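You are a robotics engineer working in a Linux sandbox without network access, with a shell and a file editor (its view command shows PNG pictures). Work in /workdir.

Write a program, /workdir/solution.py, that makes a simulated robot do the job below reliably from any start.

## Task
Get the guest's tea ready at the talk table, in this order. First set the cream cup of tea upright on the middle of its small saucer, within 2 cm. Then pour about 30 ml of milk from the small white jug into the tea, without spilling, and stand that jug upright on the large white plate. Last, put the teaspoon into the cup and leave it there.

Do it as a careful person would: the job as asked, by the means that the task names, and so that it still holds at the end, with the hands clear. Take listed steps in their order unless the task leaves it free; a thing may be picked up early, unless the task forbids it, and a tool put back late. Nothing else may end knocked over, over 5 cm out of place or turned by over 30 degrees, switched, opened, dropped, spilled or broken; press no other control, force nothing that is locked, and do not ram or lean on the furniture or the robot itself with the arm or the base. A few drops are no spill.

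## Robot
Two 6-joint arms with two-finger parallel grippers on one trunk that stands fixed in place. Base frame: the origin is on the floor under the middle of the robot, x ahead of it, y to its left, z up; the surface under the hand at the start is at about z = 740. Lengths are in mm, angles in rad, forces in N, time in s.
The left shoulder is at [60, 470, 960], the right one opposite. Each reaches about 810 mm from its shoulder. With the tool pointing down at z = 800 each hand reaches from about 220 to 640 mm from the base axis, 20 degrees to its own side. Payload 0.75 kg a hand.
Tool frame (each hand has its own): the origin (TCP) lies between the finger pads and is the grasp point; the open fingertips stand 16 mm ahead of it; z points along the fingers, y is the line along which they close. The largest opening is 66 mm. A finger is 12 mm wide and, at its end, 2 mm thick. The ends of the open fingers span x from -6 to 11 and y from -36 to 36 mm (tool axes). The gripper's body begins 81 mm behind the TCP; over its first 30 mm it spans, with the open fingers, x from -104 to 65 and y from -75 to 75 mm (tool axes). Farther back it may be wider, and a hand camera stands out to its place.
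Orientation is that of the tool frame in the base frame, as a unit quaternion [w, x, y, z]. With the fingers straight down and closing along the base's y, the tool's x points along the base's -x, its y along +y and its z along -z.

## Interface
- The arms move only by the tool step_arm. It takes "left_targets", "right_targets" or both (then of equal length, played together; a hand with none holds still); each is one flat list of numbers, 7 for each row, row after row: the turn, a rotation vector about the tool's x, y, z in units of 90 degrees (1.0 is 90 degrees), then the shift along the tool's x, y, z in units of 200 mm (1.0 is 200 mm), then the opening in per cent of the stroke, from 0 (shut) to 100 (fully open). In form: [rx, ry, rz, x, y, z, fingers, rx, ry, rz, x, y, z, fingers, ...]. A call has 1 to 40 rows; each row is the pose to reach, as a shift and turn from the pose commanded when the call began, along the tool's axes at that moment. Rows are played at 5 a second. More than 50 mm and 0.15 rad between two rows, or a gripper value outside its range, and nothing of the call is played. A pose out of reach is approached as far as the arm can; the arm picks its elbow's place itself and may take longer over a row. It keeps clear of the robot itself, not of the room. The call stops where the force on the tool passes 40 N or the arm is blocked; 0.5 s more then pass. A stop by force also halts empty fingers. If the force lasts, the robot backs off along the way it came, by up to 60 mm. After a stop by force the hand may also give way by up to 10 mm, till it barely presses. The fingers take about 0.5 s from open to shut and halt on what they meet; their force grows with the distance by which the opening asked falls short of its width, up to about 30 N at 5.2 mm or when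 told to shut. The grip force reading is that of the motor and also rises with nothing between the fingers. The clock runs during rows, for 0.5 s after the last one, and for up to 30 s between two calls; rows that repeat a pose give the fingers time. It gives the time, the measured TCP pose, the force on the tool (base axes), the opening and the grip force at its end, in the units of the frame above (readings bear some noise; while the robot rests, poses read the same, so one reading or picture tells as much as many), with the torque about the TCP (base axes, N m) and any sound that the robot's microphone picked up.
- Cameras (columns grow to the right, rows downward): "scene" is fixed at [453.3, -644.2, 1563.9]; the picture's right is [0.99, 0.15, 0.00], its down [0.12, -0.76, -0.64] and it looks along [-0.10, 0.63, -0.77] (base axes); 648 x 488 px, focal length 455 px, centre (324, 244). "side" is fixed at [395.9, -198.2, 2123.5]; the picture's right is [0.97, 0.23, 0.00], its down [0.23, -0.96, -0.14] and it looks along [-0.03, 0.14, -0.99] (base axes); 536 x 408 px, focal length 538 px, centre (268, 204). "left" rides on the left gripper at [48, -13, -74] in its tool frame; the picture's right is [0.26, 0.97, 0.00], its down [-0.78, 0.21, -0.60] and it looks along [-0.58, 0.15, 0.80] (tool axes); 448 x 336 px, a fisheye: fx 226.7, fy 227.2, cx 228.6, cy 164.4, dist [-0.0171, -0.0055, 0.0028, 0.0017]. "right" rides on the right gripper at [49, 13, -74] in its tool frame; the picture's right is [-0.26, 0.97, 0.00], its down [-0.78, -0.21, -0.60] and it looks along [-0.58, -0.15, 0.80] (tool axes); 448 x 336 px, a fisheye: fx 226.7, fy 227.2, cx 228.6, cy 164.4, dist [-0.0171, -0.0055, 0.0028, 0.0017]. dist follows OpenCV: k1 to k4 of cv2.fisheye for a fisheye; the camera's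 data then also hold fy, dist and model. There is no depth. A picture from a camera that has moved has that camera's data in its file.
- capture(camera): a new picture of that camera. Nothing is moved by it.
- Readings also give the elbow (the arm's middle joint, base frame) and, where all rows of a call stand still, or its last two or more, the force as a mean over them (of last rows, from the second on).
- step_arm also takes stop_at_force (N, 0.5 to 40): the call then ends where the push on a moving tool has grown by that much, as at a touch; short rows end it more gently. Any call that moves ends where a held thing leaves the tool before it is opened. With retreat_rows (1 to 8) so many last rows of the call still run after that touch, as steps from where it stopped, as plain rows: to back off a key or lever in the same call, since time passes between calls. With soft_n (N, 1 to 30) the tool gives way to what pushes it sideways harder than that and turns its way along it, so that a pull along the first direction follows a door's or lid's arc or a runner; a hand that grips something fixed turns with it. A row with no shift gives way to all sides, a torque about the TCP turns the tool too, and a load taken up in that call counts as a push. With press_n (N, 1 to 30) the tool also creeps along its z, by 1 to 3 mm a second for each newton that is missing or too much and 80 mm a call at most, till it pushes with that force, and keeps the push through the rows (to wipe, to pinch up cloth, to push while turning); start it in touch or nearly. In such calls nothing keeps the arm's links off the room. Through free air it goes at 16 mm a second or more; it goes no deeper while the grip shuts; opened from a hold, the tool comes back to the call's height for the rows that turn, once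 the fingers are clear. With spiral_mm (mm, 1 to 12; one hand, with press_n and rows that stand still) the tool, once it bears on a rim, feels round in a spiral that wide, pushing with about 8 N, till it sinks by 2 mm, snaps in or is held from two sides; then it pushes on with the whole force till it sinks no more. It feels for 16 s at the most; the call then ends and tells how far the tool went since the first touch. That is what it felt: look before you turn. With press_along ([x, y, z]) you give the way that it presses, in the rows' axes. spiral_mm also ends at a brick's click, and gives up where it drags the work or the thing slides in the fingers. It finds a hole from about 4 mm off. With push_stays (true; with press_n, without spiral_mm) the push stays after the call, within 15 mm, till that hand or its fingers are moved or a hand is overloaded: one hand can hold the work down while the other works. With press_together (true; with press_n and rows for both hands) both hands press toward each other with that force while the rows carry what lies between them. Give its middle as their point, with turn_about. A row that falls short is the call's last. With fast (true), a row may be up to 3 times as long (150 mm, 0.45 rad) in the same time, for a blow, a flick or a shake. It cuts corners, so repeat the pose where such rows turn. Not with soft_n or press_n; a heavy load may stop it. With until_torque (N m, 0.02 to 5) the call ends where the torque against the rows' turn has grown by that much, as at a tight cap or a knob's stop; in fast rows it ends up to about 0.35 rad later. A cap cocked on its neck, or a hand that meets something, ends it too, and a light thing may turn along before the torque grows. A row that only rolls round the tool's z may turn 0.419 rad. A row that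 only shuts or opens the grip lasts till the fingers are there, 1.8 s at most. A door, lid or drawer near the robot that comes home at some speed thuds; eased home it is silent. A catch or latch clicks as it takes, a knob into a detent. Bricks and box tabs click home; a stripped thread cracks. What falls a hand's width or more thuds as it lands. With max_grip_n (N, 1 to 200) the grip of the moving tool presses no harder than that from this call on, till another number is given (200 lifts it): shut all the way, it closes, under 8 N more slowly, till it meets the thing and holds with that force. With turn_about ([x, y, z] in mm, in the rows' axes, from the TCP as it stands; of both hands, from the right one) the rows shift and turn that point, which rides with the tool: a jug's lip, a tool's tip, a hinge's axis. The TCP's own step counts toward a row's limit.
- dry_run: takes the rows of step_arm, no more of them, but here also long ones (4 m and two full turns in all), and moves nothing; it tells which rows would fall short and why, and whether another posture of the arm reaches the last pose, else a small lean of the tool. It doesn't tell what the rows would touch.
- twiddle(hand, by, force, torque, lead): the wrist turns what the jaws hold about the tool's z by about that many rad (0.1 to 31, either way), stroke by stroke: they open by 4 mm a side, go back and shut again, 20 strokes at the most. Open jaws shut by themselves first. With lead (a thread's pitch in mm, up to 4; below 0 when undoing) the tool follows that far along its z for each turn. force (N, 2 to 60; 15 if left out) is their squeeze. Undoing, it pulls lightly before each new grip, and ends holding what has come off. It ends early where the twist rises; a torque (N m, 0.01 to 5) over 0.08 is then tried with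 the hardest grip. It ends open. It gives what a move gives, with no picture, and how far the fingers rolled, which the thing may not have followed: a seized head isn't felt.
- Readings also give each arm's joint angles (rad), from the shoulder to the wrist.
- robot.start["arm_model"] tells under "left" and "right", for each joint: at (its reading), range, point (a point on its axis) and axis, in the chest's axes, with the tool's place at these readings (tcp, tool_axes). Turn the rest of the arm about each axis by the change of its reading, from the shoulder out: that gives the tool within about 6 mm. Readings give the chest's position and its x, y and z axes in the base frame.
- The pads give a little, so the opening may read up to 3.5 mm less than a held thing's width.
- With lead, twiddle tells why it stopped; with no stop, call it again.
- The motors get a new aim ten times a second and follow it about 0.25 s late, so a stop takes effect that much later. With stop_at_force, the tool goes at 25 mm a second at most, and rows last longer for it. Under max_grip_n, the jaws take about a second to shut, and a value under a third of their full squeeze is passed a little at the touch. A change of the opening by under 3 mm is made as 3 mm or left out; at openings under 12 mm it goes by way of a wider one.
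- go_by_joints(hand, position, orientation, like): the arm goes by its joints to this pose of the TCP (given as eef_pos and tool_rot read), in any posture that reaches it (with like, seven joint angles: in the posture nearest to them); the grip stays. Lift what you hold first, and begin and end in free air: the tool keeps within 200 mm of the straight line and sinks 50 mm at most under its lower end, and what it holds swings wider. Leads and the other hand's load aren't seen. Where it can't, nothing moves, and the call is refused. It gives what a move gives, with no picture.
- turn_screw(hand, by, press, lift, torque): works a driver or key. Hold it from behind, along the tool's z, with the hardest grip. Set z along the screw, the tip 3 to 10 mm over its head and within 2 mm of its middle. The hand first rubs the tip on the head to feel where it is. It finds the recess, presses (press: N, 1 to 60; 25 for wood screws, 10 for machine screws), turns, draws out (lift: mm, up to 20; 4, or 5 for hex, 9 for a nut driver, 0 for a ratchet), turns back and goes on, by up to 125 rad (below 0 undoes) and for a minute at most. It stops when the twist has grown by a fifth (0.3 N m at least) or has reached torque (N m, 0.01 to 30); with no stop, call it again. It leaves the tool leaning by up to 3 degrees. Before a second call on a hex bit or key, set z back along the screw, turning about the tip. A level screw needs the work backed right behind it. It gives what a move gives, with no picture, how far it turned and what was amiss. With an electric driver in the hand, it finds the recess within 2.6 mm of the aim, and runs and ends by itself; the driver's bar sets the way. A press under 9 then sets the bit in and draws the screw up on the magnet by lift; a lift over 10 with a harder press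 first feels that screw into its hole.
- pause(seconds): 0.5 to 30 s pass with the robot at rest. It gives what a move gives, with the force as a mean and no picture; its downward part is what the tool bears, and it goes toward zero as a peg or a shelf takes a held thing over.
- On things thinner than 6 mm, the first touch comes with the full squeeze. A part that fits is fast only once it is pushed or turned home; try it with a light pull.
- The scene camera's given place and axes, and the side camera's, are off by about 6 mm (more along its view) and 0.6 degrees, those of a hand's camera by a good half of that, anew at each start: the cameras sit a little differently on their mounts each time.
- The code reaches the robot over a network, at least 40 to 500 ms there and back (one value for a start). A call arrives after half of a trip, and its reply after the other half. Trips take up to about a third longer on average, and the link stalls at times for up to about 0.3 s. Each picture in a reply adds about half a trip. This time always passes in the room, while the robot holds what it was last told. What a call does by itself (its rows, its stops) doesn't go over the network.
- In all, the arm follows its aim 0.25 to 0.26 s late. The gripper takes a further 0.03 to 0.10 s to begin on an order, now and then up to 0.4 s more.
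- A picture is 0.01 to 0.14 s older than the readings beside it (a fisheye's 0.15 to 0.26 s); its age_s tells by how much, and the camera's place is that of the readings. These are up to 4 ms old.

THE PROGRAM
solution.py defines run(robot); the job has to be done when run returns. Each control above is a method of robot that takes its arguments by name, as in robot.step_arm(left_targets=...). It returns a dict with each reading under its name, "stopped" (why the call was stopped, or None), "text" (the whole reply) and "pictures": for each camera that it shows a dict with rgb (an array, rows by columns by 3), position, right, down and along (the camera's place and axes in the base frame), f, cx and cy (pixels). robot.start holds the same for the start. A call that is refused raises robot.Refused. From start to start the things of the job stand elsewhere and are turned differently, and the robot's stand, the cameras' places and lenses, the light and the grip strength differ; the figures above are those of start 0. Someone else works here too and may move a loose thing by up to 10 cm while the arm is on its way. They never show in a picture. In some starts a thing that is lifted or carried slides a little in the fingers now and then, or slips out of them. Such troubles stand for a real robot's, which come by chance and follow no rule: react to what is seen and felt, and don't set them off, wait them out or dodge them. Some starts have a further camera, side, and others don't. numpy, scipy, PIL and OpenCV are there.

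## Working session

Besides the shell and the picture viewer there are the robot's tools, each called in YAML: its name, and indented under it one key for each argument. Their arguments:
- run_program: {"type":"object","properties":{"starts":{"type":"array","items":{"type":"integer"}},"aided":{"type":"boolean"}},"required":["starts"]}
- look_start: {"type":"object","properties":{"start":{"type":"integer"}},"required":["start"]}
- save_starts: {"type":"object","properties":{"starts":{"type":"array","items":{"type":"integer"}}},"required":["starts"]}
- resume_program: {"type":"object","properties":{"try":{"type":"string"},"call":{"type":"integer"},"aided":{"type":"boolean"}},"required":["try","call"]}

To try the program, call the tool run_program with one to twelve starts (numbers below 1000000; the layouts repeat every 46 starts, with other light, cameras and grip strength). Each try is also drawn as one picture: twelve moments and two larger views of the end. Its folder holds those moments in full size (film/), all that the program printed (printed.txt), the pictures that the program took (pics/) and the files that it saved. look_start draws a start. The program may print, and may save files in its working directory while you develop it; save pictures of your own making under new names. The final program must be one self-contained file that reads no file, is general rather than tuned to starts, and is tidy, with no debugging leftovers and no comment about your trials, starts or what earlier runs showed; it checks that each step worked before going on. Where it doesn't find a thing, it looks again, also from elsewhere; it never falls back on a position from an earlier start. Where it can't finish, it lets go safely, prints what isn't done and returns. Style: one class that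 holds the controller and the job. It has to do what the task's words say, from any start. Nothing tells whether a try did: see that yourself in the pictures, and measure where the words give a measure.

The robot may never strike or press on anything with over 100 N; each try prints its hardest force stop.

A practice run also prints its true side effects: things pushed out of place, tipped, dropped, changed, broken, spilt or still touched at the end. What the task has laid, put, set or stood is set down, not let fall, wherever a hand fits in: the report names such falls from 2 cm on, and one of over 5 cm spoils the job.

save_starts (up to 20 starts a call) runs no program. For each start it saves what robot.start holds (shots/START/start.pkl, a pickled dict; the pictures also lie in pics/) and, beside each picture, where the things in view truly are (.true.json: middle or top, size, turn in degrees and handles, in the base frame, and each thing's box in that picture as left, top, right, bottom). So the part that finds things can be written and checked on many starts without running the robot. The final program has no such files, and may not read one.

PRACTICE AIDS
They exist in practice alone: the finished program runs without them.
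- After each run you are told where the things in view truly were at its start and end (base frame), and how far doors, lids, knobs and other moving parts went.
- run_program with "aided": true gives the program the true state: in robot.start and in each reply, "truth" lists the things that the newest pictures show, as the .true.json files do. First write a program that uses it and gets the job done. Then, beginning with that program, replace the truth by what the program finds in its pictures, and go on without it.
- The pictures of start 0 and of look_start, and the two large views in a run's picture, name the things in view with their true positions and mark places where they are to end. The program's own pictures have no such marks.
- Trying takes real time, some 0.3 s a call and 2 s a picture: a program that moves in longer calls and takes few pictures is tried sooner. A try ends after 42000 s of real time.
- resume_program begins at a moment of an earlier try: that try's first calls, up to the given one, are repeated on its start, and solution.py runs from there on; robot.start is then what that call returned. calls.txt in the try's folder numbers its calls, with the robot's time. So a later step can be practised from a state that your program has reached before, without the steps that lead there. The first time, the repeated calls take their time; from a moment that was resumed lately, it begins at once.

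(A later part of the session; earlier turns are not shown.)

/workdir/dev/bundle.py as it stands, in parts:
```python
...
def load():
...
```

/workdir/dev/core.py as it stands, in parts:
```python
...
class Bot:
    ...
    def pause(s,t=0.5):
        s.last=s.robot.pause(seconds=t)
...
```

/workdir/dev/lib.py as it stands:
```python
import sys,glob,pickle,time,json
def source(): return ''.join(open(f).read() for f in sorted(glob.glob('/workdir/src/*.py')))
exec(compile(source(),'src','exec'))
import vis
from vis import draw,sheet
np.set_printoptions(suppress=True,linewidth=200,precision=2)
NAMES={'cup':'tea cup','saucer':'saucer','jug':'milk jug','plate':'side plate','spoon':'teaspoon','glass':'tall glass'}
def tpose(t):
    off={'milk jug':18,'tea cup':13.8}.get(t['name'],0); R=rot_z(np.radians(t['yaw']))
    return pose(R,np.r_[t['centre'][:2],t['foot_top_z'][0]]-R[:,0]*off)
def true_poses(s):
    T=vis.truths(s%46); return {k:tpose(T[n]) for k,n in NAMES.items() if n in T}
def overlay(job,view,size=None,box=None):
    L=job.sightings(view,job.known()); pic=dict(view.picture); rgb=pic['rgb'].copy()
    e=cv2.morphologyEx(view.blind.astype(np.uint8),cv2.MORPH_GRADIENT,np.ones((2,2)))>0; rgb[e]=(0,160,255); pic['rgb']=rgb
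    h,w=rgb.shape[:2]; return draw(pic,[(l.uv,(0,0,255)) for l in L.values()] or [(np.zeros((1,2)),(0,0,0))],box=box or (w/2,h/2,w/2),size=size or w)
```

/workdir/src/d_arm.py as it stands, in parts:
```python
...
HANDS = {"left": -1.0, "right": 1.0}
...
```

```bash
cd /workdir; cat dev/harness.py; cat dev/g1.py; cat dev/mk.sh; cat dev/x11.py; cat dev/ed.py; ls runs | tr '\n' ' '
```

```text
import pickle, time, traceback
np.set_printoptions(suppress=True,linewidth=200,precision=1)
NAMES={'cup':'tea cup','saucer':'saucer','jug':'milk jug','plate':'side plate','spoon':'teaspoon','glass':'tall glass'}
LOGF=open('trace.txt','w')
class Tap:
    def __init__(s,robot): s.robot=robot; s.start=robot.start; s.Refused=robot.Refused; s.log=[dict(call='start',args={},r=robot.start)]; s.truth={}; s.note(robot.start)
    def note(s,r):
        for t in r.get('truth') or []: s.truth[t['name']]=t
    def say(s,*a): print(len(s.log)-1,*a,file=LOGF,flush=True)
    def __getattr__(s,n):
        def call(**kw):
            r=getattr(s.robot,n)(**kw); s.log.append(dict(call=n,args=kw,r=r)); s.note(r)
            if r.get('stopped'): s.say('STOP',r['stopped'])
            if 'out of reach' in r.get('text',''): s.say('REACH')
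            for l in r.get('text','').split('\n'):
                if 'sound' in l or 'heard' in l: s.say('SOUND',l[:120])
            return r
        return call
    def save(s): pickle.dump(s.log,open('log.pkl','wb'))
def keep(job,view,tag=''):
    L=job.sightings(view,job.known()); job.robot.log[-1].update(tag=tag,lines={k:l.uv for k,l in L.items()},eye=job.where(view.name+' camera'),poses={k:job.where(k) for k in job.known()+list(HANDS)})
class Dev(TeaService):
    focus='cup'
    def say(s,*a): s.robot.say(*a)
    def tr(s,k):
        t=s.robot.truth.get(NAMES[k])
        if k not in s.value: return ''
        T=s.where(k); c=apply(T,{'cup':[13.8,0,36.5],'jug':[18,0,50],'spoon':[0,0,7]}.get(k,[0,0,10]))
        return f"{k} {c} y{heading(T[:3,0])/DEG:.0f} t{tilt_of(T)/DEG:.1f}"+(f" | d{c-t['centre']} y{t['yaw']:.0f} t{t['tilt']}" if t else '')
    def look(s,cam,after=0.5):
        if cam in s.views: return s.views[cam]
        b=s.belief(); tag=sys._getframe(1).f_code.co_name
        if tag=='<listcomp>' or tag=='<genexpr>': tag=sys._getframe(2).f_code.co_name
        v=super().look(cam,after); keep(s,v,tag); s.robot.log[-1].update(belief=b,match=dict(v.match))
        s.say(cam,tag,' '.join(f'{k[:3]}{x*100:.0f}' for k,x in v.match.items()),'|',s.tr(s.focus),f'w{s.width(cam)}' if cam in HANDS else ''); return v
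    def find_in(s,views,k,*a):
        r=super().find_in(views,k,*a)
        if r: s.say('FOUND',[v.name for v in views],[round(float(v.match[k]),2) for v in views],s.tr(k))
        return r
    def forget(s,k): s.say('FORGET',s.tr(k)); super().forget(k)
    def vantage(s,*a): r=super().vantage(*a); s.say('VANTAGE',a,r); return r
    def relay(s,k,g): s.say('RELAY',k); return super().relay(k,g)
    def carry(s,k,w): s.say('CARRY',k,w.steps[0,:3,3],f'risk{w.risk:.0f}'); return super().carry(k,w)
    def pick(s,k,p):
        s.focus=k; z=p.grasp[:3,2]; s.say('PICK',k,p.hand,f"sector{heading(apply(p.grasp,PAD))/DEG:.0f} az{heading(z)/DEG:.0f} pitch{np.arcsin(-z[2])/DEG:.0f} xz{p.grasp[2,0]:.1f} risk{p.risk:.0f}"); return super().pick(k,p)
    def tea_level(s,v,eye):
        s.robot.log[-1]['tea_eye']=eye; r=super().tea_level(v,eye); s.say(f"TEA {r:.2f} ml{(r-(s.tea_before or r))*ML_PER_MM:.1f} tilt{pour_tilt(s.where('jug'))/DEG:.1f} far{norm(eye[:3,3]-80*UP):.0f} el{np.arcsin(unit(eye[:3,3]-80*UP)[2])/DEG:.0f} t{s.reading['time_s']}"); return r
    def attempt(s,step):
        def f():
            try: return step()
            except Hitch as e: s.say('HITCH',e); print('HITCH',len(s.robot.log),e); raise
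        return super().attempt(f)
import sys
def restore(tap,run,call):
    L=pickle.load(open(f'/workdir/runs/{run}/log.pkl','rb')); tap.start=L[0]['r']; j=Dev(tap)
    for i,e in enumerate(L[:call+1]):
        if 'left_eef_pos' in e['r']: j.reading=e['r']
        for h in HANDS:
            rows=e['args'].get(h+'_targets')
            if rows:
                r=np.array(rows[-7:]); a=j.arms[h]; a.grip=r[6]; a.command=j.read_pose(h) if e['r']['stopped'] else a.command@pose(rot(r[:3]*90*DEG),r[3:6]*200)
        if 'belief' in e: j.believe(e['belief'])
    for h in HANDS: j.arms[h].load=sum(GRASPS[n].mass for n in j.held_by(h))
    j.old=L; return j
def run(robot):
    tap=Tap(robot); j=restore(tap,*RESUME) if 'RESUME' in globals() else Dev(tap); t=time.time()
    try: globals().get('experiment',Dev.run)(j); print(f'poured {j.poured:.1f} real {time.time()-t:.0f}s cpu {time.process_time():.0f}s')
    except Exception: print(traceback.format_exc()[-700:])
    finally: tap.save()
from lib import *
for run in sys.argv[1:]:
  for d in sorted(glob.glob('/workdir/runs/'+run+'*')):
    try: L=pickle.load(open(d+'/log.pkl','rb'))
    except FileNotFoundError: continue
    last=None; out=[]; print(d[14:])
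    for i,e in enumerate(L):
        if 'time_s' in e['r'] and 'left_grip_width' in e['r']: r=e['r']
        if 'belief' not in e: continue
        for n,h in e['belief'][1].items():
            if n in GRASPS and h and e['args']['camera']==h:
                G=inverse(e['poses'][n])@e['poses'][h]; p=apply(G,PAD)
                if (n,h)!=last or i-li>45 or norm(p-p0)>25 and n!='spoon':
                    if out: print('  ',' '.join(out))
                    G0=inverse(e['belief'][0][n]); p0=apply(G0,PAD); out=[f"{n} {h[0]} pitch{np.arcsin(-G0[2,2])/DEG:.0f}:"]; last=(n,h)
                li=i; out.append(f"[{r['time_s']:.0f}s d{({'cup':72.4,'jug':100,'spoon':p0[2]}[n]-p[2]):.0f} s{norm(p-p0):.0f} a{norm(rot_vector(G0[:3,:3].T@G[:3,:3]))/DEG:.0f} w{r[h+'_grip_width']}]")
    if out: print('  ',' '.join(out))
#!/bin/bash
cd /workdir; cat src/*.py dev/harness.py "$@" > solution.py; python3 -m py_compile solution.py && echo built

RESUME='027_start13',21
def experiment(j):
    h='left'; grasp=inverse(j.old[21]['poses']['cup'])@j.old[21]['poses'][h]
    def tell(tag):
        r=j.robot.capture(camera=h); t=[t for t in r['truth'] if t['name']=='tea cup']
        print(tag,f"t{j.reading['time_s']:.0f} z{j.read_pose(h)[2,3]:.0f} w{j.width(h)} F{j.reading[h+'_finger_force']}",t and (t[0]['centre'],t[0]['tilt']))
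    for k in range(4):
        j.set_grip(h,0); tell(f'{k} shut'); j.arms[h].load=.35; T=j.where(h)
        for z in ((30,) if k%2 else (7,14,21,30)):
            try: j.straight(h,lifted(T,z),pace=6,within=6)
            except Hitch as e: print(e); break
            tell(f'  up{z}')
        j.straight(h,lifted(T,0),pace=6,within=None); j.arms[h].load=0; j.set_grip(h,32); j.straight(h,lifted(T,30),pace=10,within=3)
        j.doubt('cup',STANDING); j.confirm('cup',h); j.straight(h,lifted(j.where('cup'),30)@grasp,pace=10,within=1.5); j.straight(h,j.where('cup')@grasp,pace=6,within=1.5)
def sub(f,a,b):
    f='/workdir/src/'+f.removesuffix('.py')+'.py'; s=open(f).read(); assert s.count(a)==1,(f,a,s.count(a)); open(f,'w').write(s.replace(a,b))
def between(f,a,b,new):
    f='/workdir/src/'+f.removesuffix('.py')+'.py'; s=open(f).read(); assert s.count(a)==1,(f,a,s.count(a)); i=s.index(a); j=s.index(b,i+1) if b else len(s); open(f,'w').write(s[:i]+new+s[j:])
003_start0 004_start0 005_start1 005_start20 005_start5 006_start1 007_start0 008_start0 009_start32 010_start0 011_start0 012_start14 012_start29 013_start0 013_start3 014_start12 014_start4 015_start12 016_start12 017_start4 017_start7 018_start4 019_start4 019_start7 020_start4 021_start1 021_start16 021_start20 021_start34 021_start7 021_start9 022_start16 023_start16 024_start0 025_start0 026_start10 026_start11 026_start13 026_start14 026_start2 026_start26 026_start3 026_start5 026_start6 026_start8 027_start10 027_start13 027_start2 027_start26 027_start5 027_start6 028_start13 
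```

```bash
cd /workdir/dev; export OMP_NUM_THREADS=1; cat > g2.py <<'E'
from lib import *
# width history of every hold: prints only changes
for run in sys.argv[1:]:
  for d in sorted(glob.glob('/workdir/runs/'+run+'*')):
    try: L=pickle.load(open(d+'/log.pkl','rb'))
    except FileNotFoundError: continue
    print(d[14:]); state={h:None for h in HANDS}
    for i,e in enumerate(L):
        r=e['r']
        if 'left_grip_width' not in r or e['call']=='capture': continue
        for h in HANDS:
            rows=e['args'].get(h+'_targets'); w=r[h+'_grip_width']; z=r[h+'_eef_pos'][2]
            if rows and rows[-1]==0 and state[h] is None: state[h]=dict(w=w,z=z,t=r['time_s'],out=[f"{h[0]} #{i} w{w}"])
            elif rows and rows[-1]>0 and state[h]: print('   ',' '.join(state[h]['out']),f"end+{r['time_s']-state[h]['t']:.0f}s"); state[h]=None
            elif state[h]:
                s=state[h]
                if abs(w-s['w'])>0.45 or r.get('stopped'): s['out'].append(f"[+{r['time_s']-s['t']:.0f}s z{z-s['z']:.0f} w{w}{' STOP' if r.get('stopped') else ''}]"); s['w']=w
    for h in HANDS:
        if state[h]: print('   ',' '.join(state[h]['out'][:8]),'never let go')
E
python3 g2.py 019 021 026 027 | cut -c1-220
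```

```text
019_start4
    l #24 w5.8 [+32s z22 w5.0] [+52s z22 w4.3] end+70s
    r #73 w6.8 [+3s z31 w6.1] end+43s
    r #127 w5.4 end+53s
    r #170 w5.8 [+77s z58 w4.7] end+183s
    l #258 w6.8 end+48s
019_start7
    l #19 w5.1 [+3s z36 w3.1] [+25s z40 w3.6] [+31s z47 w0.0 STOP] end+32s
    r #51 w7.0 [+3s z36 w6.5] end+51s
021_start1
    l #23 w4.9 end+38s
    r #69 w6.2 end+255s
    r #199 w6.5 end+60s
021_start16
    l #19 w7.2 [+34s z15 w6.6] end+43s
    r #67 w7.2 [+3s z26 w5.7] end+389s
    l #228 w6.8 end+57s
021_start20
    l #20 w5.3 end+44s
    r #70 w5.9 end+245s
    l #182 w6.6 end+41s
021_start34
    l #19 w7.1 [+4s z34 w6.1] end+53s
    r #69 w6.1 [+33s z35 w5.4] end+88s
    l #133 w5.4 [+72s z57 w4.8] end+256s
    r #253 w5.8 end+35s
    l #314 w6.8 end+76s
021_start7
    l #22 w3.3 end+34s
    r #65 w7.0 [+3s z47 w0.0 STOP] end+4s
    r #91 w7.3 [+3s z26 w6.8] end+44s
    r #147 w5.5 [+54s z31 w5.0] end+68s
    r #193 w6.5 [+211s z47 w6.0] [+248s z70 w5.4] [+276s z40 w4.5] end+297s
    r #331 w6.8 [+11s z61 w0.0 STOP] end+12s
    r #364 w6.8 [+3s z32 w0.0 STOP] end+4s
    r #392 w6.6 end+50s
    r #449 w6.6 [+2s z28 w0.0 STOP] end+3s
    r #480 w6.6 end+47s
021_start9
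    l #23 w4.7 end+39s
    r #65 w4.7 end+35s
    l #109 w5.6 end+231s
    r #215 w4.7 end+49s
    l #261 w6.3 end+66s
026_start11
    l #21 w5.4 end+42s
    r #77 w9.7 [+3s z38 w6.5] [+33s z26 w5.8] [+53s z31 w5.0] end+286s
    r #213 w4.7 end+240s
    l #336 w6.8 end+67s
026_start13
    l #23 w6.5 [+3s z30 w5.4] end+64s
    r #99 w8.8 [+3s z23 w7.0] [+42s z38 w5.3] end+106s
026_start14
    r #20 w6.8 [+3s z31 w5.5] [+41s z8 w4.8] end+46s
    r #68 w5.9 [+40s z54 w4.8] [+193s z40 w4.0] end+212s
    r #200 w6.6 [+29s z146 w1.5] end+59s
026_start2
    l #28 w4.8 end+38s
    r #82 w4.8 [+53s z43 w4.2] [+100s z42 w4.2 STOP] [+114s z36 w4.2 STOP] [+129s z31 w4.2 STOP] [+131s z31 w4.2 STOP] [+132s z30 w4.2 STOP] [+134s z23 w4.2 STOP] never let go
026_start3
    l #24 w7.2 [+3s z33 w5.8] end+49s
    r #87 w5.0 end+246s
    r #216 w7.0 end+57s
026_start8
    l #20 w5.9 [+70s z2 w5.3] end+75s
    r #83 w7.3 [+3s z31 w6.4] [+31s z34 w5.3] end+55s
    r #129 w5.3 [+18s z29 w3.4] [+37s z54 w0.0 STOP] end+39s
    r #170 w4.8 [+51s z51 w4.2] end+285s
    r #297 w6.7 [+3s z33 w0.0 STOP] end+5s
    r #325 w6.7 end+58s
027_start10
    l #20 w5.4 end+116s
    r #119 w4.5 end+72s
    l #184 w6.1 [+63s z80 w5.4] end+267s
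    r #345 w5.8 end+62s
    r #407 w6.7 end+72s
027_start13
    l #22 w4.6 [+3s z32 w3.2] [+19s z29 w0.0 STOP] end+20s
    l #63 w6.3 [+3s z33 w0.0 STOP] end+5s
    l #88 w5.3 end+43s
    r #159 w5.6 [+47s z33 w4.9] end+66s
    l #216 w6.0 [+35s z46 w5.1] end+220s
    r #342 w4.9 [+16s z33 w4.4] end+48s
    l #400 w6.6 end+61s
027_start2
    l #29 w4.8 [+13s z36 w3.1] [+15s z52 w0.0 STOP] end+16s
    l #68 w3.4 end+35s
    r #116 w6.1 [+70s z54 w5.5] [+72s z37 w4.2] end+142s
    r #213 w5.0 end+225s
    l #345 w6.5 end+64s
027_start26
    l #17 w5.7 end+80s
    r #91 w4.6 end+66s
    l #153 w5.7 [+17s z25 w5.5 STOP] [+23s z26 w5.5 STOP] [+30s z25 w5.5 STOP] [+38s z26 w5.5 STOP] end+288s
    r #300 w5.1 [+19s z33 w4.6] end+92s
    l #376 w6.6 end+70s
027_start5
    r #22 w4.6 [+4s z3 w4.6 STOP] [+6s z2 w4.6 STOP] [+7s z3 w4.6 STOP] [+8s z4 w4.6 STOP] [+10s z5 w4.6 STOP] [+11s z5 w4.6 STOP] [+12s z6 w4.6 STOP] never let go
027_start6
    r #26 w5.1 end+56s
    r #90 w4.4 [+66s z63 w3.7] [+267s z37 w3.1] end+290s
    r #227 w6.5 end+49s
```

```bash
cd /workdir; cat runs/028_start13/printed.txt | cut -c1-160; grep -n "PICK\|CARRY\|HITCH\|STOP" runs/027_start2/trace.txt | head -20; sed -n '/PICK cup/,/PICK jug/p' runs/027_start2/trace.txt | cut -c1-170 | head -60
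```

```text
0 shut t78 z802 w4.6 F24.6 ([553.0, 196.0, 777.0], 1)
  up7 t80 z810 w4.6 F25.1 ([551.0, 196.0, 784.0], 2)
  up14 t83 z820 w3.1 F24.9 ([552.0, 194.0, 777.0], 2)
  up21 t85 z825 w3.1 F25.3 ([550.0, 195.0, 779.0], 6)
  up30 t87 z828 w3.1 F25.0 ([548.0, 195.0, 781.0], 8)
1 shut t107 z801 w5.8 F24.9 ([557.0, 193.0, 777.0], 1)
  up30 t110 z832 w3.2 F24.5 ([551.0, 192.0, 781.0], 13)
2 shut t131 z800 w4.8 F25.0 ([561.0, 191.0, 778.0], 2)
  up7 t133 z803 w4.8 F25.2 ([559.0, 192.0, 779.0], 2)
  up14 t135 z814 w4.8 F25.1 ([560.0, 192.0, 790.0], 2)
  up21 t136 z820 w4.8 F25.7 ([559.0, 192.0, 796.0], 2)
  up30 t138 z828 w4.8 F24.7 ([559.0, 192.0, 803.0], 2)
3 shut t156 z802 w4.4 F25.6 ([558.0, 194.0, 777.0], 2)
  up30 t159 z829 w4.4 F25.1 ([557.0, 195.0, 805.0], 1)
poured 0.0 real 350s cpu 9s
8:4 PICK cup left sector-104 az-20 pitch70 xz-0.3 risk0
15:37 CARRY cup [447.7  15.9 770.9] risk0
16:39 STOP stopped in row 5 (left hand): the held thing left the tool; the commanded pose is now the measured one
17:39 HITCH the left arm stopped: stopped in row 5 (left hand): the held thing left the tool; the commanded pose is now the measured one
19:49 PICK cup left sector164 az80 pitch70 xz-0.3 risk0
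26:77 CARRY cup [448.5  14.9 770.9] risk0
34:101 PICK jug right sector123 az-160 pitch50 xz-0.6 risk0
41:124 CARRY jug [327.4 -21.2 767.6] risk5
52:172 HITCH the jug slid in the fingers
59:194 PICK jug right sector42 az-40 pitch70 xz-0.3 risk0
66:221 CARRY jug [332.  -25.2 767.7] risk4
90:294 CARRY jug [ 383.2 -262.5  774.7] risk0
101:326 PICK spoon left sector180 az0 pitch90 xz-0.0 risk0
107:351 CARRY spoon [462.5   3.5 899.3] risk0
4 PICK cup left sector-104 az-20 pitch70 xz-0.3 risk0
15 left confirm cup57 sau50 jug53 pla48 | cup [543.5 162.3 776.5] y-90 t0.0 | d[ 5.5 -0.7 -0.5] y-90 t0 w65.9
21 left confirm cup66 sau52 pla60 | cup [544.2 161.8 776.5] y-90 t0.0 | d[ 6.2 -1.2 -0.5] y-90 t0 w31.9
26 left pick cup46 sau21 pla73 | cup [544.6 161.4 776.5] y-90 t0.0 | d[ 6.6 -1.6 -0.5] y-90 t0 w31.9
33 left check_hold cup49 spo67 | cup [538.4 165.  785. ] y-89 t11.5 | d[ 7.4 -1.   1. ] y-89 t11 w4.6
35 scene check_hold cup68 sau67 jug74 pla79 spo60 gla72 | cup [538.5 164.8 785. ] y-89 t11.4 | d[ 7.5 -1.2  1. ] y-89 t11 
37 side check_hold cup55 sau31 jug64 pla86 spo70 gla71 | cup [538.4 164.9 785. ] y-89 t11.4 | d[ 7.4 -1.1  1. ] y-89 t11 
37 CARRY cup [447.7  15.9 770.9] risk0
39 STOP stopped in row 5 (left hand): the held thing left the tool; the commanded pose is now the measured one
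39 HITCH the left arm stopped: stopped in row 5 (left hand): the held thing left the tool; the commanded pose is now the measured one
49 scene confirm cup74 sau61 jug75 pla80 spo61 gla72 | cup [509.  128.7 777.6] y-96 t0.3 | d[ 8.  -1.3  0.6] y-96 t0 
49 PICK cup left sector164 az80 pitch70 xz-0.3 risk0
53 left confirm cup48 sau55 jug18 | cup [508.3 128.1 776.9] y-96 t0.2 | d[ 7.3 -1.9 -0.1] y-96 t0 w65.9
61 left confirm cup46 sau48 jug52 gla43 | cup [508.4 128.  776.9] y-96 t0.3 | d[ 7.4 -2.  -0.1] y-96 t0 w31.9
67 left pick cup45 sau28 jug50 gla53 | cup [508.3 128.1 776.8] y-96 t0.4 | d[ 7.3 -1.9 -0.2] y-96 t0 w31.9
73 left check_hold cup50 sau52 jug55 gla31 | cup [509.4 129.9 806.3] y-95 t2.2 | d[ 7.4 -1.1  1.3] y-95 t2 w3.1
75 scene check_hold cup76 sau69 jug75 pla78 spo62 gla73 | cup [509.3 129.7 805.5] y-95 t2.2 | d[ 7.3 -2.3  0.5] y-95 t2 
77 side check_hold cup65 sau31 jug66 pla86 spo71 gla71 | cup [509.2 129.6 805.4] y-95 t2.2 | d[ 7.2 -2.4  0.4] y-95 t2 
77 CARRY cup [448.5  14.9 770.9] risk0
81 left check_hold cup50 sau9 jug48 pla71 | cup [445.8   2.8 805. ] y-105 t0.7 | d[ 6.8 -2.2  1. ] y-105 t1 w3.1
83 scene check_hold cup74 sau53 jug74 pla82 gla74 | cup [444.8   2.2 804.8] y-105 t0.7 | d[ 6.8 -2.8  0.8] y-105 t1 
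85 side check_hold cup58 sau15 jug67 pla87 spo70 gla71 | cup [444.3   2.6 804. ] y-105 t0.7 | d[ 6.3 -2.4  0. ] y-105 t1 
89 left check_hold cup51 sau8 jug47 pla57 | cup [445.1   2.7 787.5] y-105 t0.7 | d[ 7.1 -2.3  0.5] y-105 t1 w3.1
92 left check_hold cup47 sau8 jug43 pla59 | cup [445.8  -0.7 782.5] y-105 t0.6 | d[ 6.8 -1.7  0.5] y-105 t1 w3.1
97 left set_down cup52 sau13 pla58 gla33 | cup [445.2  -1.9 781.6] y-105 t0.5 | d[ 6.2 -2.9 -0.4] y-105 t0 w65.9
101 scene confirm cup72 sau55 jug74 pla80 spo61 gla74 | cup [445.   -1.8 781.7] y-105 t0.4 | d[ 6.  -2.8 -0.3] y-105 t0 
101 PICK jug right sector123 az-160 pitch50 xz-0.6 risk0
```

```bash
cd /workdir; sed -n '1,32p' runs/027_start13/trace.txt | cut -c1-150 | grep -v "^[0-9]* s[ci]"; cat > dev/x12.py <<'E'

def experiment(j): j.robot.pause(seconds=2)
E
dev/mk.sh dev/x12.py; cat dev/k6.py; cat dev/dry2.sh; cat dev/dry.py
```

```text
0 FOUND ['scene'] [0.7] plate [ 413.4 -223.9  750. ] y-13 t0.0 | d[-2.6 13.1 -0. ] y154 t0
0 FOUND ['scene'] [0.63] cup [554.2 211.2 776.5] y-91 t0.0 | d[ 1.2 16.2 -0.5] y-90 t0
0 FOUND ['scene'] [0.58] saucer [552.7  34.9 750. ] y-8 t0.0 | d[ 0.7 13.9 -1. ] y54 t0
0 FOUND ['scene'] [0.62] jug [ 614.3 -267.4  790. ] y-79 t0.0 | d[-2.7 10.6 -0. ] y-78 t0
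0 FOUND ['scene', 'side', 'left', 'right'] [0.74, 0.68, 0.0, 0.27] glass [745.1 -80.9 750. ] y-6 t0.0
0 FOUND ['scene', 'side', 'left', 'right'] [0.44, 0.54, 0.79, 0.44] spoon [351.2 149.6 747. ] y112 t0.0 | d[-1.8  8.6  0. ] y112 t0
6 PICK cup left sector-81 az0 pitch50 xz-0.6 risk0
10 left confirm cup65 sau40 jug47 pla74 spo59 | cup [555.6 199.6 776.6] y-91 t0.0 | d[ 2.6  4.6 -0.4] y-90 t0 w66.0
17 left confirm cup54 sau31 jug53 pla38 spo61 | cup [555.6 199.5 776.6] y-91 t0.0 | d[ 2.6  4.5 -0.4] y-90 t0 w32.0
21 left pick cup44 sau35 jug59 pla56 spo65 | cup [555.8 199.  776.6] y-91 t0.0 | d[ 2.8  4.  -0.4] y-90 t0 w32.0
26 left check_hold cup39 sau56 spo62 | cup [547.2 201.2 782.1] y-90 t14.5 | d[3.2 4.2 1.1] y-91 t14 w3.2
32 STOP stopped in row 20 (left hand): the held thing left the tool; the commanded pose is now the measured one
32 HITCH the left arm stopped: stopped in row 20 (left hand): the held thing left the tool; the commanded pose is now the measured one
39 PICK cup left sector91 az10 pitch50 xz-0.6 risk0
52 left confirm cup58 sau48 jug51 spo61 gla33 | cup [543.7 203.3 776.9] y-96 t0.6 | d[ 4.7  4.3 -0.1] y-102 t0 w66.0
58 left confirm cup57 sau15 jug50 spo68 gla32 | cup [543.8 203.1 777. ] y-96 t0.4 | d[4.8 4.1 0. ] y-102 t0 w32.0
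61 left pick cup44 jug56 spo54 gla39 | cup [543.7 203.1 777. ] y-96 t0.4 | d[4.7 4.1 0. ] y-102 t0 w32.0
64 STOP stopped in row 11 (left hand): the held thing left the tool; the commanded pose is now the measured one
64 HITCH the left arm stopped: stopped in row 11 (left hand): the held thing left the tool; the commanded pose is now the measured one
73 PICK cup left sector-169 az110 pitch50 xz-0.6 risk1
77 left confirm cup55 gla58 | cup [562.3 205.  776.1] y-102 t0.4 | d[ 2.3  2.  -0.9] y-102 t0 w66.0
83 left confirm cup54 gla25 | cup [562.1 205.3 775.6] y-102 t0.5 | d[ 2.1  2.3 -1.4] y-102 t0 w32.0
87 left pick cup41 | cup [562.4 204.9 776.1] y-102 t0.6 | d[ 2.4  1.9 -0.9] y-102 t0 w32.0
92 left check_hold cup45 | cup [560.8 206.5 800.9] y-102 t2.3 | d[1.8 0.5 0.9] y-103 t2 w5.3
built
from lib import *
D=pickle.load(open('k2.pkl','rb')); mass={None:0,'cup':.35,'jug':.37,'spoon':.02}
def true_moment(h,q,k,G):
    T,axes,points=arm_frames(h,q); out=level(HANDS[h]*q[0]); s=shoulder(h); r=lambda p:(p-s)@out
    up=s+rot_z(HANDS[h]*q[0])@rot_y(q[1])@[20.7,0,226.5]; e,w=points[2],points[3]; f=unit(w-e); z=T[:3,2]
    M=.7926*r(up)+.322*r(e+105.7*f)+.415*r(e+251*f)+.115*r(w+46.7*z)+.252*r(w+109*z)+.42*r(w+115*z+15*T[:3,0])+.174*r(w+160*z)
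    if k in('cup','jug'): M+=mass[k]*r(apply(T@G,[4,0,35] if k=='cup' else [5,0,40]))
    return M*9.81e-3
if __name__=='__main__':
 for (n,h),R in D.items():
    ok=[(true_moment(h,d.p+d.err,d.k,d.G),shoulder_moment(d.p+d.err,mass[d.k]),d.i,d.k,(d.q-d.c)[1]/DEG) for d in R if not d.st and (d.q-d.p)[1]<-0.8*DEG and d.k in('cup','jug')]
    ok2=[(true_moment(h,d.q+d.err,d.k,d.G),shoulder_moment(d.q+d.err,mass[d.k]),d.i,d.k,(d.q-d.c)[1]/DEG) for d in R if not d.st and (d.q-d.p)[1]<-0.8*DEG and d.k in('cup','jug')]
    bad=[(true_moment(h,d.q+d.err,d.k,d.G),shoulder_moment(d.q+d.err,mass[d.k]),d.i,d.k,(d.q-d.c)[1]/DEG) for d in R if (d.q-d.c)[1]>4.1*DEG and (d.q-d.p)[1]>-0.8*DEG and d.k in('cup','jug')]
    f=lambda x:f'{x[0]:.2f}({x[1]:.2f}) @{x[2]} {x[3]} e{x[4]:.1f}'
    if bad or (ok2 and max(ok2)[0]>12.3): print(f'{n:12}{h[0]} ok_end',f(max(ok2)) if ok2 else '','| ok_start',f(max(ok)) if ok else '','| STALL '+f(min(bad))+' .. '+f(max(bad)) if bad else '')
#!/bin/bash
cd /workdir/dev; export OMP_NUM_THREADS=1
python3 dry.py "range(0,36,2)" "${1:-[0]}" > /tmp/d0.txt 2>&1 & python3 dry.py "range(1,36,2)" "${1:-[0]}" > /tmp/d1.txt 2>&1; wait
grep -A30 Traceback /tmp/d?.txt | tail -4 | cut -c1-150; cat /tmp/d0.txt /tmp/d1.txt | grep -E '^[0-9]' | sort -n | cut -c1-${2:-190}
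from lib import *
# kinematic dry run of the whole job: ideal perception, sagging grips, optional moved thing
class Dry(TeaService):
    def __init__(j,s,seed):
        r=pickle.load(open(f'/workdir/shots/{s}/start.pkl','rb')); super().__init__(Record(start=r)); j.reading=dict(r); TP=true_poses(s); j.log=[]; j.rows=0; j.minclear=99; j.rng=g=np.random.default_rng(seed+1000*s); j.top=0
        if 'glass' not in TP: TP['glass']=j.candidates(make_view('scene',r['pictures']['scene']),'glass',(600,-250),(800,-30),TABLE)[0][1]
        for n,T in TP.items(): j.assume(n,T,STANDING)
        j.slides=2*(seed>=100)
        if seed%100:
            n=list(NAMES)[g.integers(5)]
            for _ in range(200):
                T=nudged(TP[n],np.r_[0,0,g.uniform(-.4,.4),g.uniform(30,100)*level(g.uniform(0,6.3))]); P=apply(T,skin(j.shapes[n])); P[:,2]=TABLE+15
                if min(gap_to(j.shapes[o],TP[o],P).min() for o in TP if o!=n)>15 and P[:,0].min()>215 and norm(T[:2,3])<max(640,norm(TP[n][:2,3])): j.assume(n,T,STANDING); j.log.append(f'[{n}->{T[0,3]:.0f},{T[1,3]:.0f}]'); break
    def survey(j):
        for h in HANDS: j.park(h)
    def drive(j,h,P,learn=True):
        assert np.isfinite(P).all(); j.rows+=len(P)+5; j.calls=getattr(j,'calls',0)+1; j.minq=min(getattr(j,'minq',9),P[:,2].min()); j.mom=max(getattr(j,'mom',0),shoulder_moment(P,j.arms[h].load).max()); j.reading[h+'_joint angles']=np.insert(P[-1],2,0); j.views.clear()
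        for n in j.held_by(h):
            if n!='spoon': T=tool_pose(h,P)@j.value[n]; j.top=max(j.top,T[tilt_of(T)<.15,2,3].max(initial=0)-TABLE)
    def relax(j,h): pass
    def set_grip(j,h,w): j.reading[h+'_grip_width']=max(w,5); j.rows+=6
    def look(j,c,after=0): return Record(match={k:.7 for k in j.shapes})
    def confirm(j,*a): return True
    def check_hold(j,n,*a):
        if j.slides and n!='spoon' and j.rng.random()<.15 and j.where(n)[2,3]>TABLE+20:
            j.slides-=1; T=j.where(n); d=j.rng.uniform(6,15); j.value[n]=inverse(j.where(j.holder(n)))@T@pose(p=[0,0,-d]); j.log.append(f'slide{d:.0f}')
    def put_aside(j,n): p=j.where(n)[:2,3]; super().put_aside(n); j.log.append(f'aside{norm(j.where(n)[:2,3]-p):.0f}')
    def pick(j,n,p):
        z=p.grasp[:3,2]; j.log.append(f'{n}:{p.hand[0]}{np.arcsin(-z[2])/DEG:.0f}'); super().pick(n,p)
        if n!='spoon':
            T=j.where(n); G=j.where(p.hand); c=G[:3,3]; ax=unit(np.cross(T[:3,3]-c,-UP)); R=rot(ax*j.rng.uniform(3,7)*DEG+UP*j.rng.normal(0,4)*DEG); j.value[n]=inverse(G)@pose(R,c-R@c)@T
    def pour_watched(j,steps,w):
        e=j.where(w+' camera')[:3,3]-j.where('cup')[:3,3]-80*UP; h=j.holder('jug'); j.log.append(f'watch{norm(e):.0f}/{np.arcsin(unit(e)[2])/DEG:.0f} m{path_margin(solve_arm(h,steps@inverse(j.value["jug"]))):.2f} side{wrap(heading(steps[-1,:3,0])-heading(e))/DEG:.0f}')
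        for t in(45,55,66,35): j.tilt_jug(steps,t*DEG,12)
        j.poured=30
    def attempt(j,step):
        def f():
            try: return step()
            except Hitch as e: j.log.append(f'HITCH({e})'); raise
        return super().attempt(f)
if __name__=='__main__':
    import io,contextlib
    for seed in eval(sys.argv[2]) if len(sys.argv)>2 else [0]:
      for s in eval(sys.argv[1]):
        j=Dry(s,seed); t=time.time(); o=io.StringIO()
        with contextlib.redirect_stdout(o): j.run()
        print(s,seed,' '.join(j.log),f'top{j.top:.0f} q{j.minq:.2f} M{j.mom:.1f} n{j.calls} {j.rows/5:.0f}s cpu{time.time()-t:.0f}',o.getvalue().strip()[:70],flush=True)
```

resume_program:
  try: "027_start13"
  call: 38
  aided: true

```text
start 13: the program crashed; ended at 115 s after 0 calls; force stops 0; side effects: something was spilt; tea cup was let fall 3 cm into its place; picture: runs/029_start13/film.png
truly, at the start (base frame, mm): tea cup middle [553.0, 195.0, 777.0], turned -90.0 degrees; saucer middle [552.0, 21.0, 751.0], turned 54.0 degrees; milk jug middle [617.0, -278.0, 790.0], turned -78.0 degrees; side plate middle [416.0, -237.0, 750.0], turned 154.0 degrees; teaspoon middle [353.0, 141.0, 747.0], turned 112.0 degrees; dove colour leaf middle [536.0, 388.0, 742.0], turned to 0.0 degrees (shut 0.0, open 360.0); mist colour leaf middle [550.0, 378.0, 742.0], turned to 0.0 degrees (shut 0.0, open 360.0); paper colour leaf middle [525.0, 401.0, 743.0], turned to 0.0 degrees (shut 0.0, open 360.0); salt colour leaf middle [566.0, 373.0, 742.0], turned to 0.0 degrees (shut 0.0, open 360.0); cool whites fan deck cover middle [517.0, 418.0, 743.0], turned to 0.0 degrees (shut 0.0, open 360.0); cool whites fan deck middle [517.0, 418.0, 743.0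], turned -165.0 degrees; mixed whites fan deck cover middle [407.0, 465.0, 747.0], turned to 0.0 degrees (shut 0.0, open 360.0); salt colour leaf middle [407.0, 464.0, 747.0], turned to 0.0 degrees (shut 0.0, open 360.0); snow colour leaf middle [407.0, 464.0, 746.0], turned to 0.0 degrees (shut 0.0, open 360.0); chalk colour leaf middle [407.0, 464.0, 744.0], turned to 0.0 degrees (shut 0.0, open 360.0); almond colour leaf middle [407.0, 464.0, 743.0], turned to 0.0 degrees (shut 0.0, open 360.0)
truly, at the end (base frame, mm): tea cup middle [547.0, 198.0, 777.0], turned -88.0 degrees; saucer middle [552.0, 21.0, 751.0], turned 54.0 degrees; milk jug middle [617.0, -278.0, 790.0], turned -78.0 degrees; side plate middle [416.0, -237.0, 750.0], turned 154.0 degrees; teaspoon middle [353.0, 141.0, 747.0], turned 112.0 degrees; flyer middle [373.0, -513.0, 760.0], its own corners [[322.0, -407.0, 760.0], [319.0, -617.0, 760.0], [424.0, -619.0, 760.0], [427.0, -409.0, 760.0]], 100% lying open; paint pot lid middle [513.0, -707.0, 969.0], turned -110.0 degrees; flyer middle [385.0, -516.0, 760.0], its own corners [[330.0, -412.0, 760.0], [335.0, -622.0, 760.0], [440.0, -620.0, 760.0], [435.0, -410.0, 760.0]], 100% lying open; banded flyer bundle middle [367.0, -512.0, 750.0], turned -90.0 degrees; paint pot middle [513.0, -707.0, 937.0], turned -110.0 degrees; ivory colour leaf middle [370.0, 557.0, 741.0], turned to -0.0 degrees (shut 0.0, open 360.0); oat milk colour leaf middle [372.0, 576.0, 741.0], turned to -0.0 degrees (shut 0.0, open 360.0); linen colour leaf middle [379.0, 593.0, 742.0], turned to -0.0 degrees (shut 0.0, open 360.0); paint pot lid middle [561.0, -631.0, 969.0], turned -96.0 degrees; butter colour leaf middle [392.0, 608.0, 742.0], turned to -0.0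 degrees (shut 0.0, open 360.0); paint pot lid middle [490.0, -743.0, 889.0], turned -98.0 degrees
truly, parts that move: dove colour leaf turns from 0 (shut) to 360 (open) degrees: 0 at the start, 0 to 0 on the way, 0 at the end; mist colour leaf turns from 0 (shut) to 360 (open) degrees: 0 at the start, 0 to 0 on the way, 0 at the end; paper colour leaf turns from 0 (shut) to 360 (open) degrees: 0 at the start, 0 to 0 on the way, 0 at the end; salt colour leaf turns from 0 (shut) to 360 (open) degrees: 0 at the start, 0 to 0 on the way, 0 at the end; cool whites fan deck cover turns from 0 (shut) to 360 (open) degrees: 0 at the start, 0 to 0 on the way, 0 at the end; mixed whites fan deck cover turns from 0 (shut) to 360 (open) degrees: 0 at the start, 0 to 0 on the way, 0 at the end; salt colour leaf turns from 0 (shut) to 360 (open) degrees: 0 at the start, 0 to 0 on the way, 0 at the end; snow colour leaf turns from 0 (shut) to 360 (open) degrees: 0 at the start, 0 to 0 on the way, -0 at the end
Traceback (most recent call last):
  File "solution.py", line 1864, in run
    tap=Tap(robot); j=restore(tap,*RESUME) if 'RESUME' in globals() else Dev(tap); t=time.time()
                                                                         ~~~^^^^^
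  File "solution.py", line 769, in __init__
    mount = inverse(self.read_pose(hand)) @ stated_pose(robot.start["pictures"][hand])
                                                        ~~~~~~~~~~~~~~~~~~~~~~~^^^^^^
KeyError: 'left'
```

```bash
cd /workdir/dev; export OMP_NUM_THREADS=1; python3 k6.py | cut -c1-200; cat /tmp/d0.txt /tmp/d1.txt | grep -E '^[0-9]' | sort -n | cut -c1-150
```

```text
014_start12 l ok_end 12.37(11.93) @138 jug e3.0 | ok_start 13.10(12.69) @138 jug e3.0 
014_start4  r ok_end 12.25(11.96) @75 jug e3.1 | ok_start 13.16(12.72) @144 jug e2.0 | STALL 13.16(12.72) @143 jug e27.2 .. 13.45(12.96) @97 jug e4.7
017_start4  r ok_end 12.28(11.98) @103 jug e3.5 | ok_start 12.32(12.01) @103 jug e3.5 | STALL 13.32(12.91) @166 jug e7.9 .. 13.48(13.01) @146 jug e5.9
017_start7  r ok_end 12.55(12.38) @140 jug e3.2 | ok_start 12.59(12.41) @140 jug e3.2 | STALL 13.58(13.12) @272 jug e7.0 .. 13.89(13.31) @251 jug e6.5
019_start4  r ok_end 12.68(12.19) @212 jug e3.0 | ok_start 12.68(12.19) @217 jug e2.4 
021_start1  r ok_end 12.86(12.41) @95 jug e3.0 | ok_start 12.86(12.43) @95 jug e3.0 
021_start20 r ok_end 12.83(12.35) @135 jug e0.2 | ok_start 12.83(12.35) @138 jug e2.4 
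021_start34 l ok_end 12.47(11.98) @164 jug e3.1 | ok_start 12.44(11.95) @207 jug e0.1 
021_start7  r ok_end 13.19(12.71) @277 jug e2.7 | ok_start 13.21(12.71) @222 jug e2.8 
021_start9  l ok_end 12.51(12.05) @172 jug e0.3 | ok_start 12.51(12.05) @175 jug e2.8 
026_start11 r ok_end 12.82(12.29) @78 jug e3.1 | ok_start 12.89(12.36) @78 jug e3.1 
026_start2  r ok_end 12.25(11.89) @83 jug e2.6 | ok_start 12.33(11.96) @83 jug e2.6 | STALL 13.23(12.76) @143 jug e5.4 .. 13.42(12.89) @125 jug e13.4
026_start3  r ok_end 12.56(12.13) @162 jug e3.1 | ok_start 12.62(12.20) @168 jug e3.3 
027_start10 l ok_end 12.94(12.51) @283 jug e2.9 | ok_start 12.94(12.50) @286 jug e2.9 
027_start13 l ok_end 12.83(12.35) @279 jug e1.8 | ok_start 12.82(12.34) @283 jug e2.8 
027_start26 l ok_end 12.65(12.22) @238 jug e2.6 | ok_start 12.66(12.23) @242 jug e2.1 | STALL 12.38(12.04) @171 jug e4.2 .. 12.46(12.11) @162 jug e5.5
027_start5  r ok_end  | ok_start  | STALL 12.80(12.37) @37 cup e6.5 .. 12.91(12.46) @23 cup e5.9
0 0 cup:l60 jug:r70 watch250/25 m0.22 side45 spoon:r90 top41 q1.15 M11.8 n54 248s cpu17 
1 0 cup:l60 jug:r60 watch250/36 m0.17 side50 spoon:r90 top42 q0.93 M12.3 n61 264s cpu30 
2 0 cup:l70 jug:r70 watch250/30 m0.20 side55 spoon:l90 top53 q0.79 M12.0 n69 274s cpu16 
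3 0 cup:l50 jug:r70 watch205/43 m0.22 side-105 spoon:r80 top42 q0.84 M12.0 n73 286s cpu10 
4 0 cup:l60 cup:r50 jug:r60 jug:r60 watch205/43 m0.16 side-130 spoon:l90 top47 q0.80 M12.1 n99 410s cpu33 
5 0 cup:l80 cup:r50 jug:r60 watch250/25 m0.14 side-55 spoon:r80 top62 q0.80 M12.2 n89 370s cpu26 
6 0 cup:r50 jug:r90 watch250/25 m0.23 side-65 spoon:r90 top42 q0.79 M11.7 n62 271s cpu8 
7 0 cup:l80 cup:r50 jug:r60 jug:r55 watch250/30 m-0.01 side40 spoon:r90 top42 q0.82 M12.5 n109 382s cpu183 
8 0 cup:l50 cup:r50 jug:r60 jug:r70 watch205/43 m0.23 side-105 spoon:r90 top48 q0.85 M11.8 n88 361s cpu11 
9 0 cup:l50 jug:r70 jug:l70 watch205/43 m0.23 side115 jug:r50 spoon:r70 top42 q0.85 M12.1 n92 394s cpu32 
10 0 cup:l50 jug:r70 jug:l55 watch205/36 m0.10 side120 jug:r55 spoon:r90 top35 q0.87 M12.3 n108 404s cpu30 
11 0 cup:l70 jug:r50 jug:r70 watch205/43 m0.28 side-105 spoon:l80 top50 q0.81 M12.6 n84 314s cpu79 
12 0 cup:l60 jug:r50 jug:l70 watch250/36 m0.24 side120 jug:r50 spoon:l90 top42 q0.63 M11.9 n98 397s cpu9 
13 0 cup:l50 jug:r50 watch170/36 m0.06 side-110 spoon:l80 top41 q1.00 M12.4 n58 272s cpu24 
14 0 cup:r50 jug:r70 watch250/36 m0.28 side-135 spoon:r90 top43 q1.02 M11.6 n51 229s cpu8 
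15 0 cup:l50 jug:r50 jug:l50 watch205/43 m0.04 side140 jug:r70 spoon:l80 top50 q0.80 M12.4 n106 411s cpu24 
16 0 cup:l50 jug:r60 watch205/30 m0.12 side80 spoon:l80 top38 q0.87 M12.0 n67 276s cpu13 
17 0 cup:l80 cup:r50 jug:r70 watch250/30 m0.26 side-55 spoon:r70 top47 q0.90 M11.8 n73 321s cpu21 
18 0 cup:l50 jug:r60 jug:r50 watch205/43 m0.33 side-125 spoon:r90 top50 q0.92 M12.5 n73 290s cpu68 
19 0 cup:l80 jug:r80 jug:l55 watch250/43 m0.20 side-70 jug:r60 spoon:l80 top42 q0.90 M11.8 n87 340s cpu48 
20 0 cup:l60 jug:r60 watch250/25 m0.13 side45 spoon:l90 top51 q0.97 M12.2 n70 273s cpu19 
21 0 cup:l50 jug:r60 watch250/43 m0.32 side-115 spoon:r80 top42 q0.96 M12.2 n52 221s cpu6 
22 0 cup:l50 jug:r70 jug:l55 watch205/36 m0.11 side120 jug:r55 spoon:l90 top52 q0.81 M12.2 n113 441s cpu31 
23 0 cup:l60 jug:r70 watch205/43 m0.28 side-110 spoon:l90 top48 q0.88 M11.7 n60 242s cpu5 
24 0 cup:l70 jug:r50 jug:l60 watch250/30 m0.37 side135 jug:r55 spoon:l90 top42 q0.74 M11.6 n99 391s cpu24 
25 0 cup:l60 jug:r80 watch205/36 m0.29 side-110 spoon:r80 top41 q1.08 M11.5 n52 234s cpu8 
26 0 cup:l50 jug:r50 watch170/36 m0.05 side-120 spoon:l80 top47 q1.16 M12.3 n56 271s cpu32 
27 0 cup:l60 jug:r50 watch250/36 m0.06 side50 spoon:l90 top42 q0.96 M12.4 n62 283s cpu17 
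28 0 cup:l50 jug:r70 watch205/43 m0.24 side-105 spoon:r76 top42 q0.84 M11.9 n70 293s cpu8 
29 0 cup:l50 jug:r80 watch250/43 m0.30 side-125 spoon:r90 top42 q1.02 M11.9 n59 268s cpu5 
30 0 cup:r50 jug:r80 watch205/36 m0.31 side-110 spoon:r90 top48 q1.10 M11.7 n52 232s cpu6 
31 0 cup:l60 jug:r55 jug:l70 watch250/30 m0.21 side55 jug:r50 spoon:r80 top42 q0.96 M12.0 n83 371s cpu25 
32 0 cup:l50 jug:r80 watch250/30 m0.27 side-50 spoon:r80 top42 q0.75 M11.7 n68 290s cpu20 
33 0 cup:l60 jug:r70 watch205/43 m0.31 side-105 spoon:l90 top41 q0.82 M11.7 n65 258s cpu5 
34 0 cup:l50 jug:r55 watch250/36 m0.09 side50 spoon:l80 top42 q0.94 M12.4 n67 277s cpu43 
35 0 cup:l50 jug:r60 watch205/43 m0.15 side-110 spoon:l90 top44 q1.09 M12.0 n52 235s cpu7 
```

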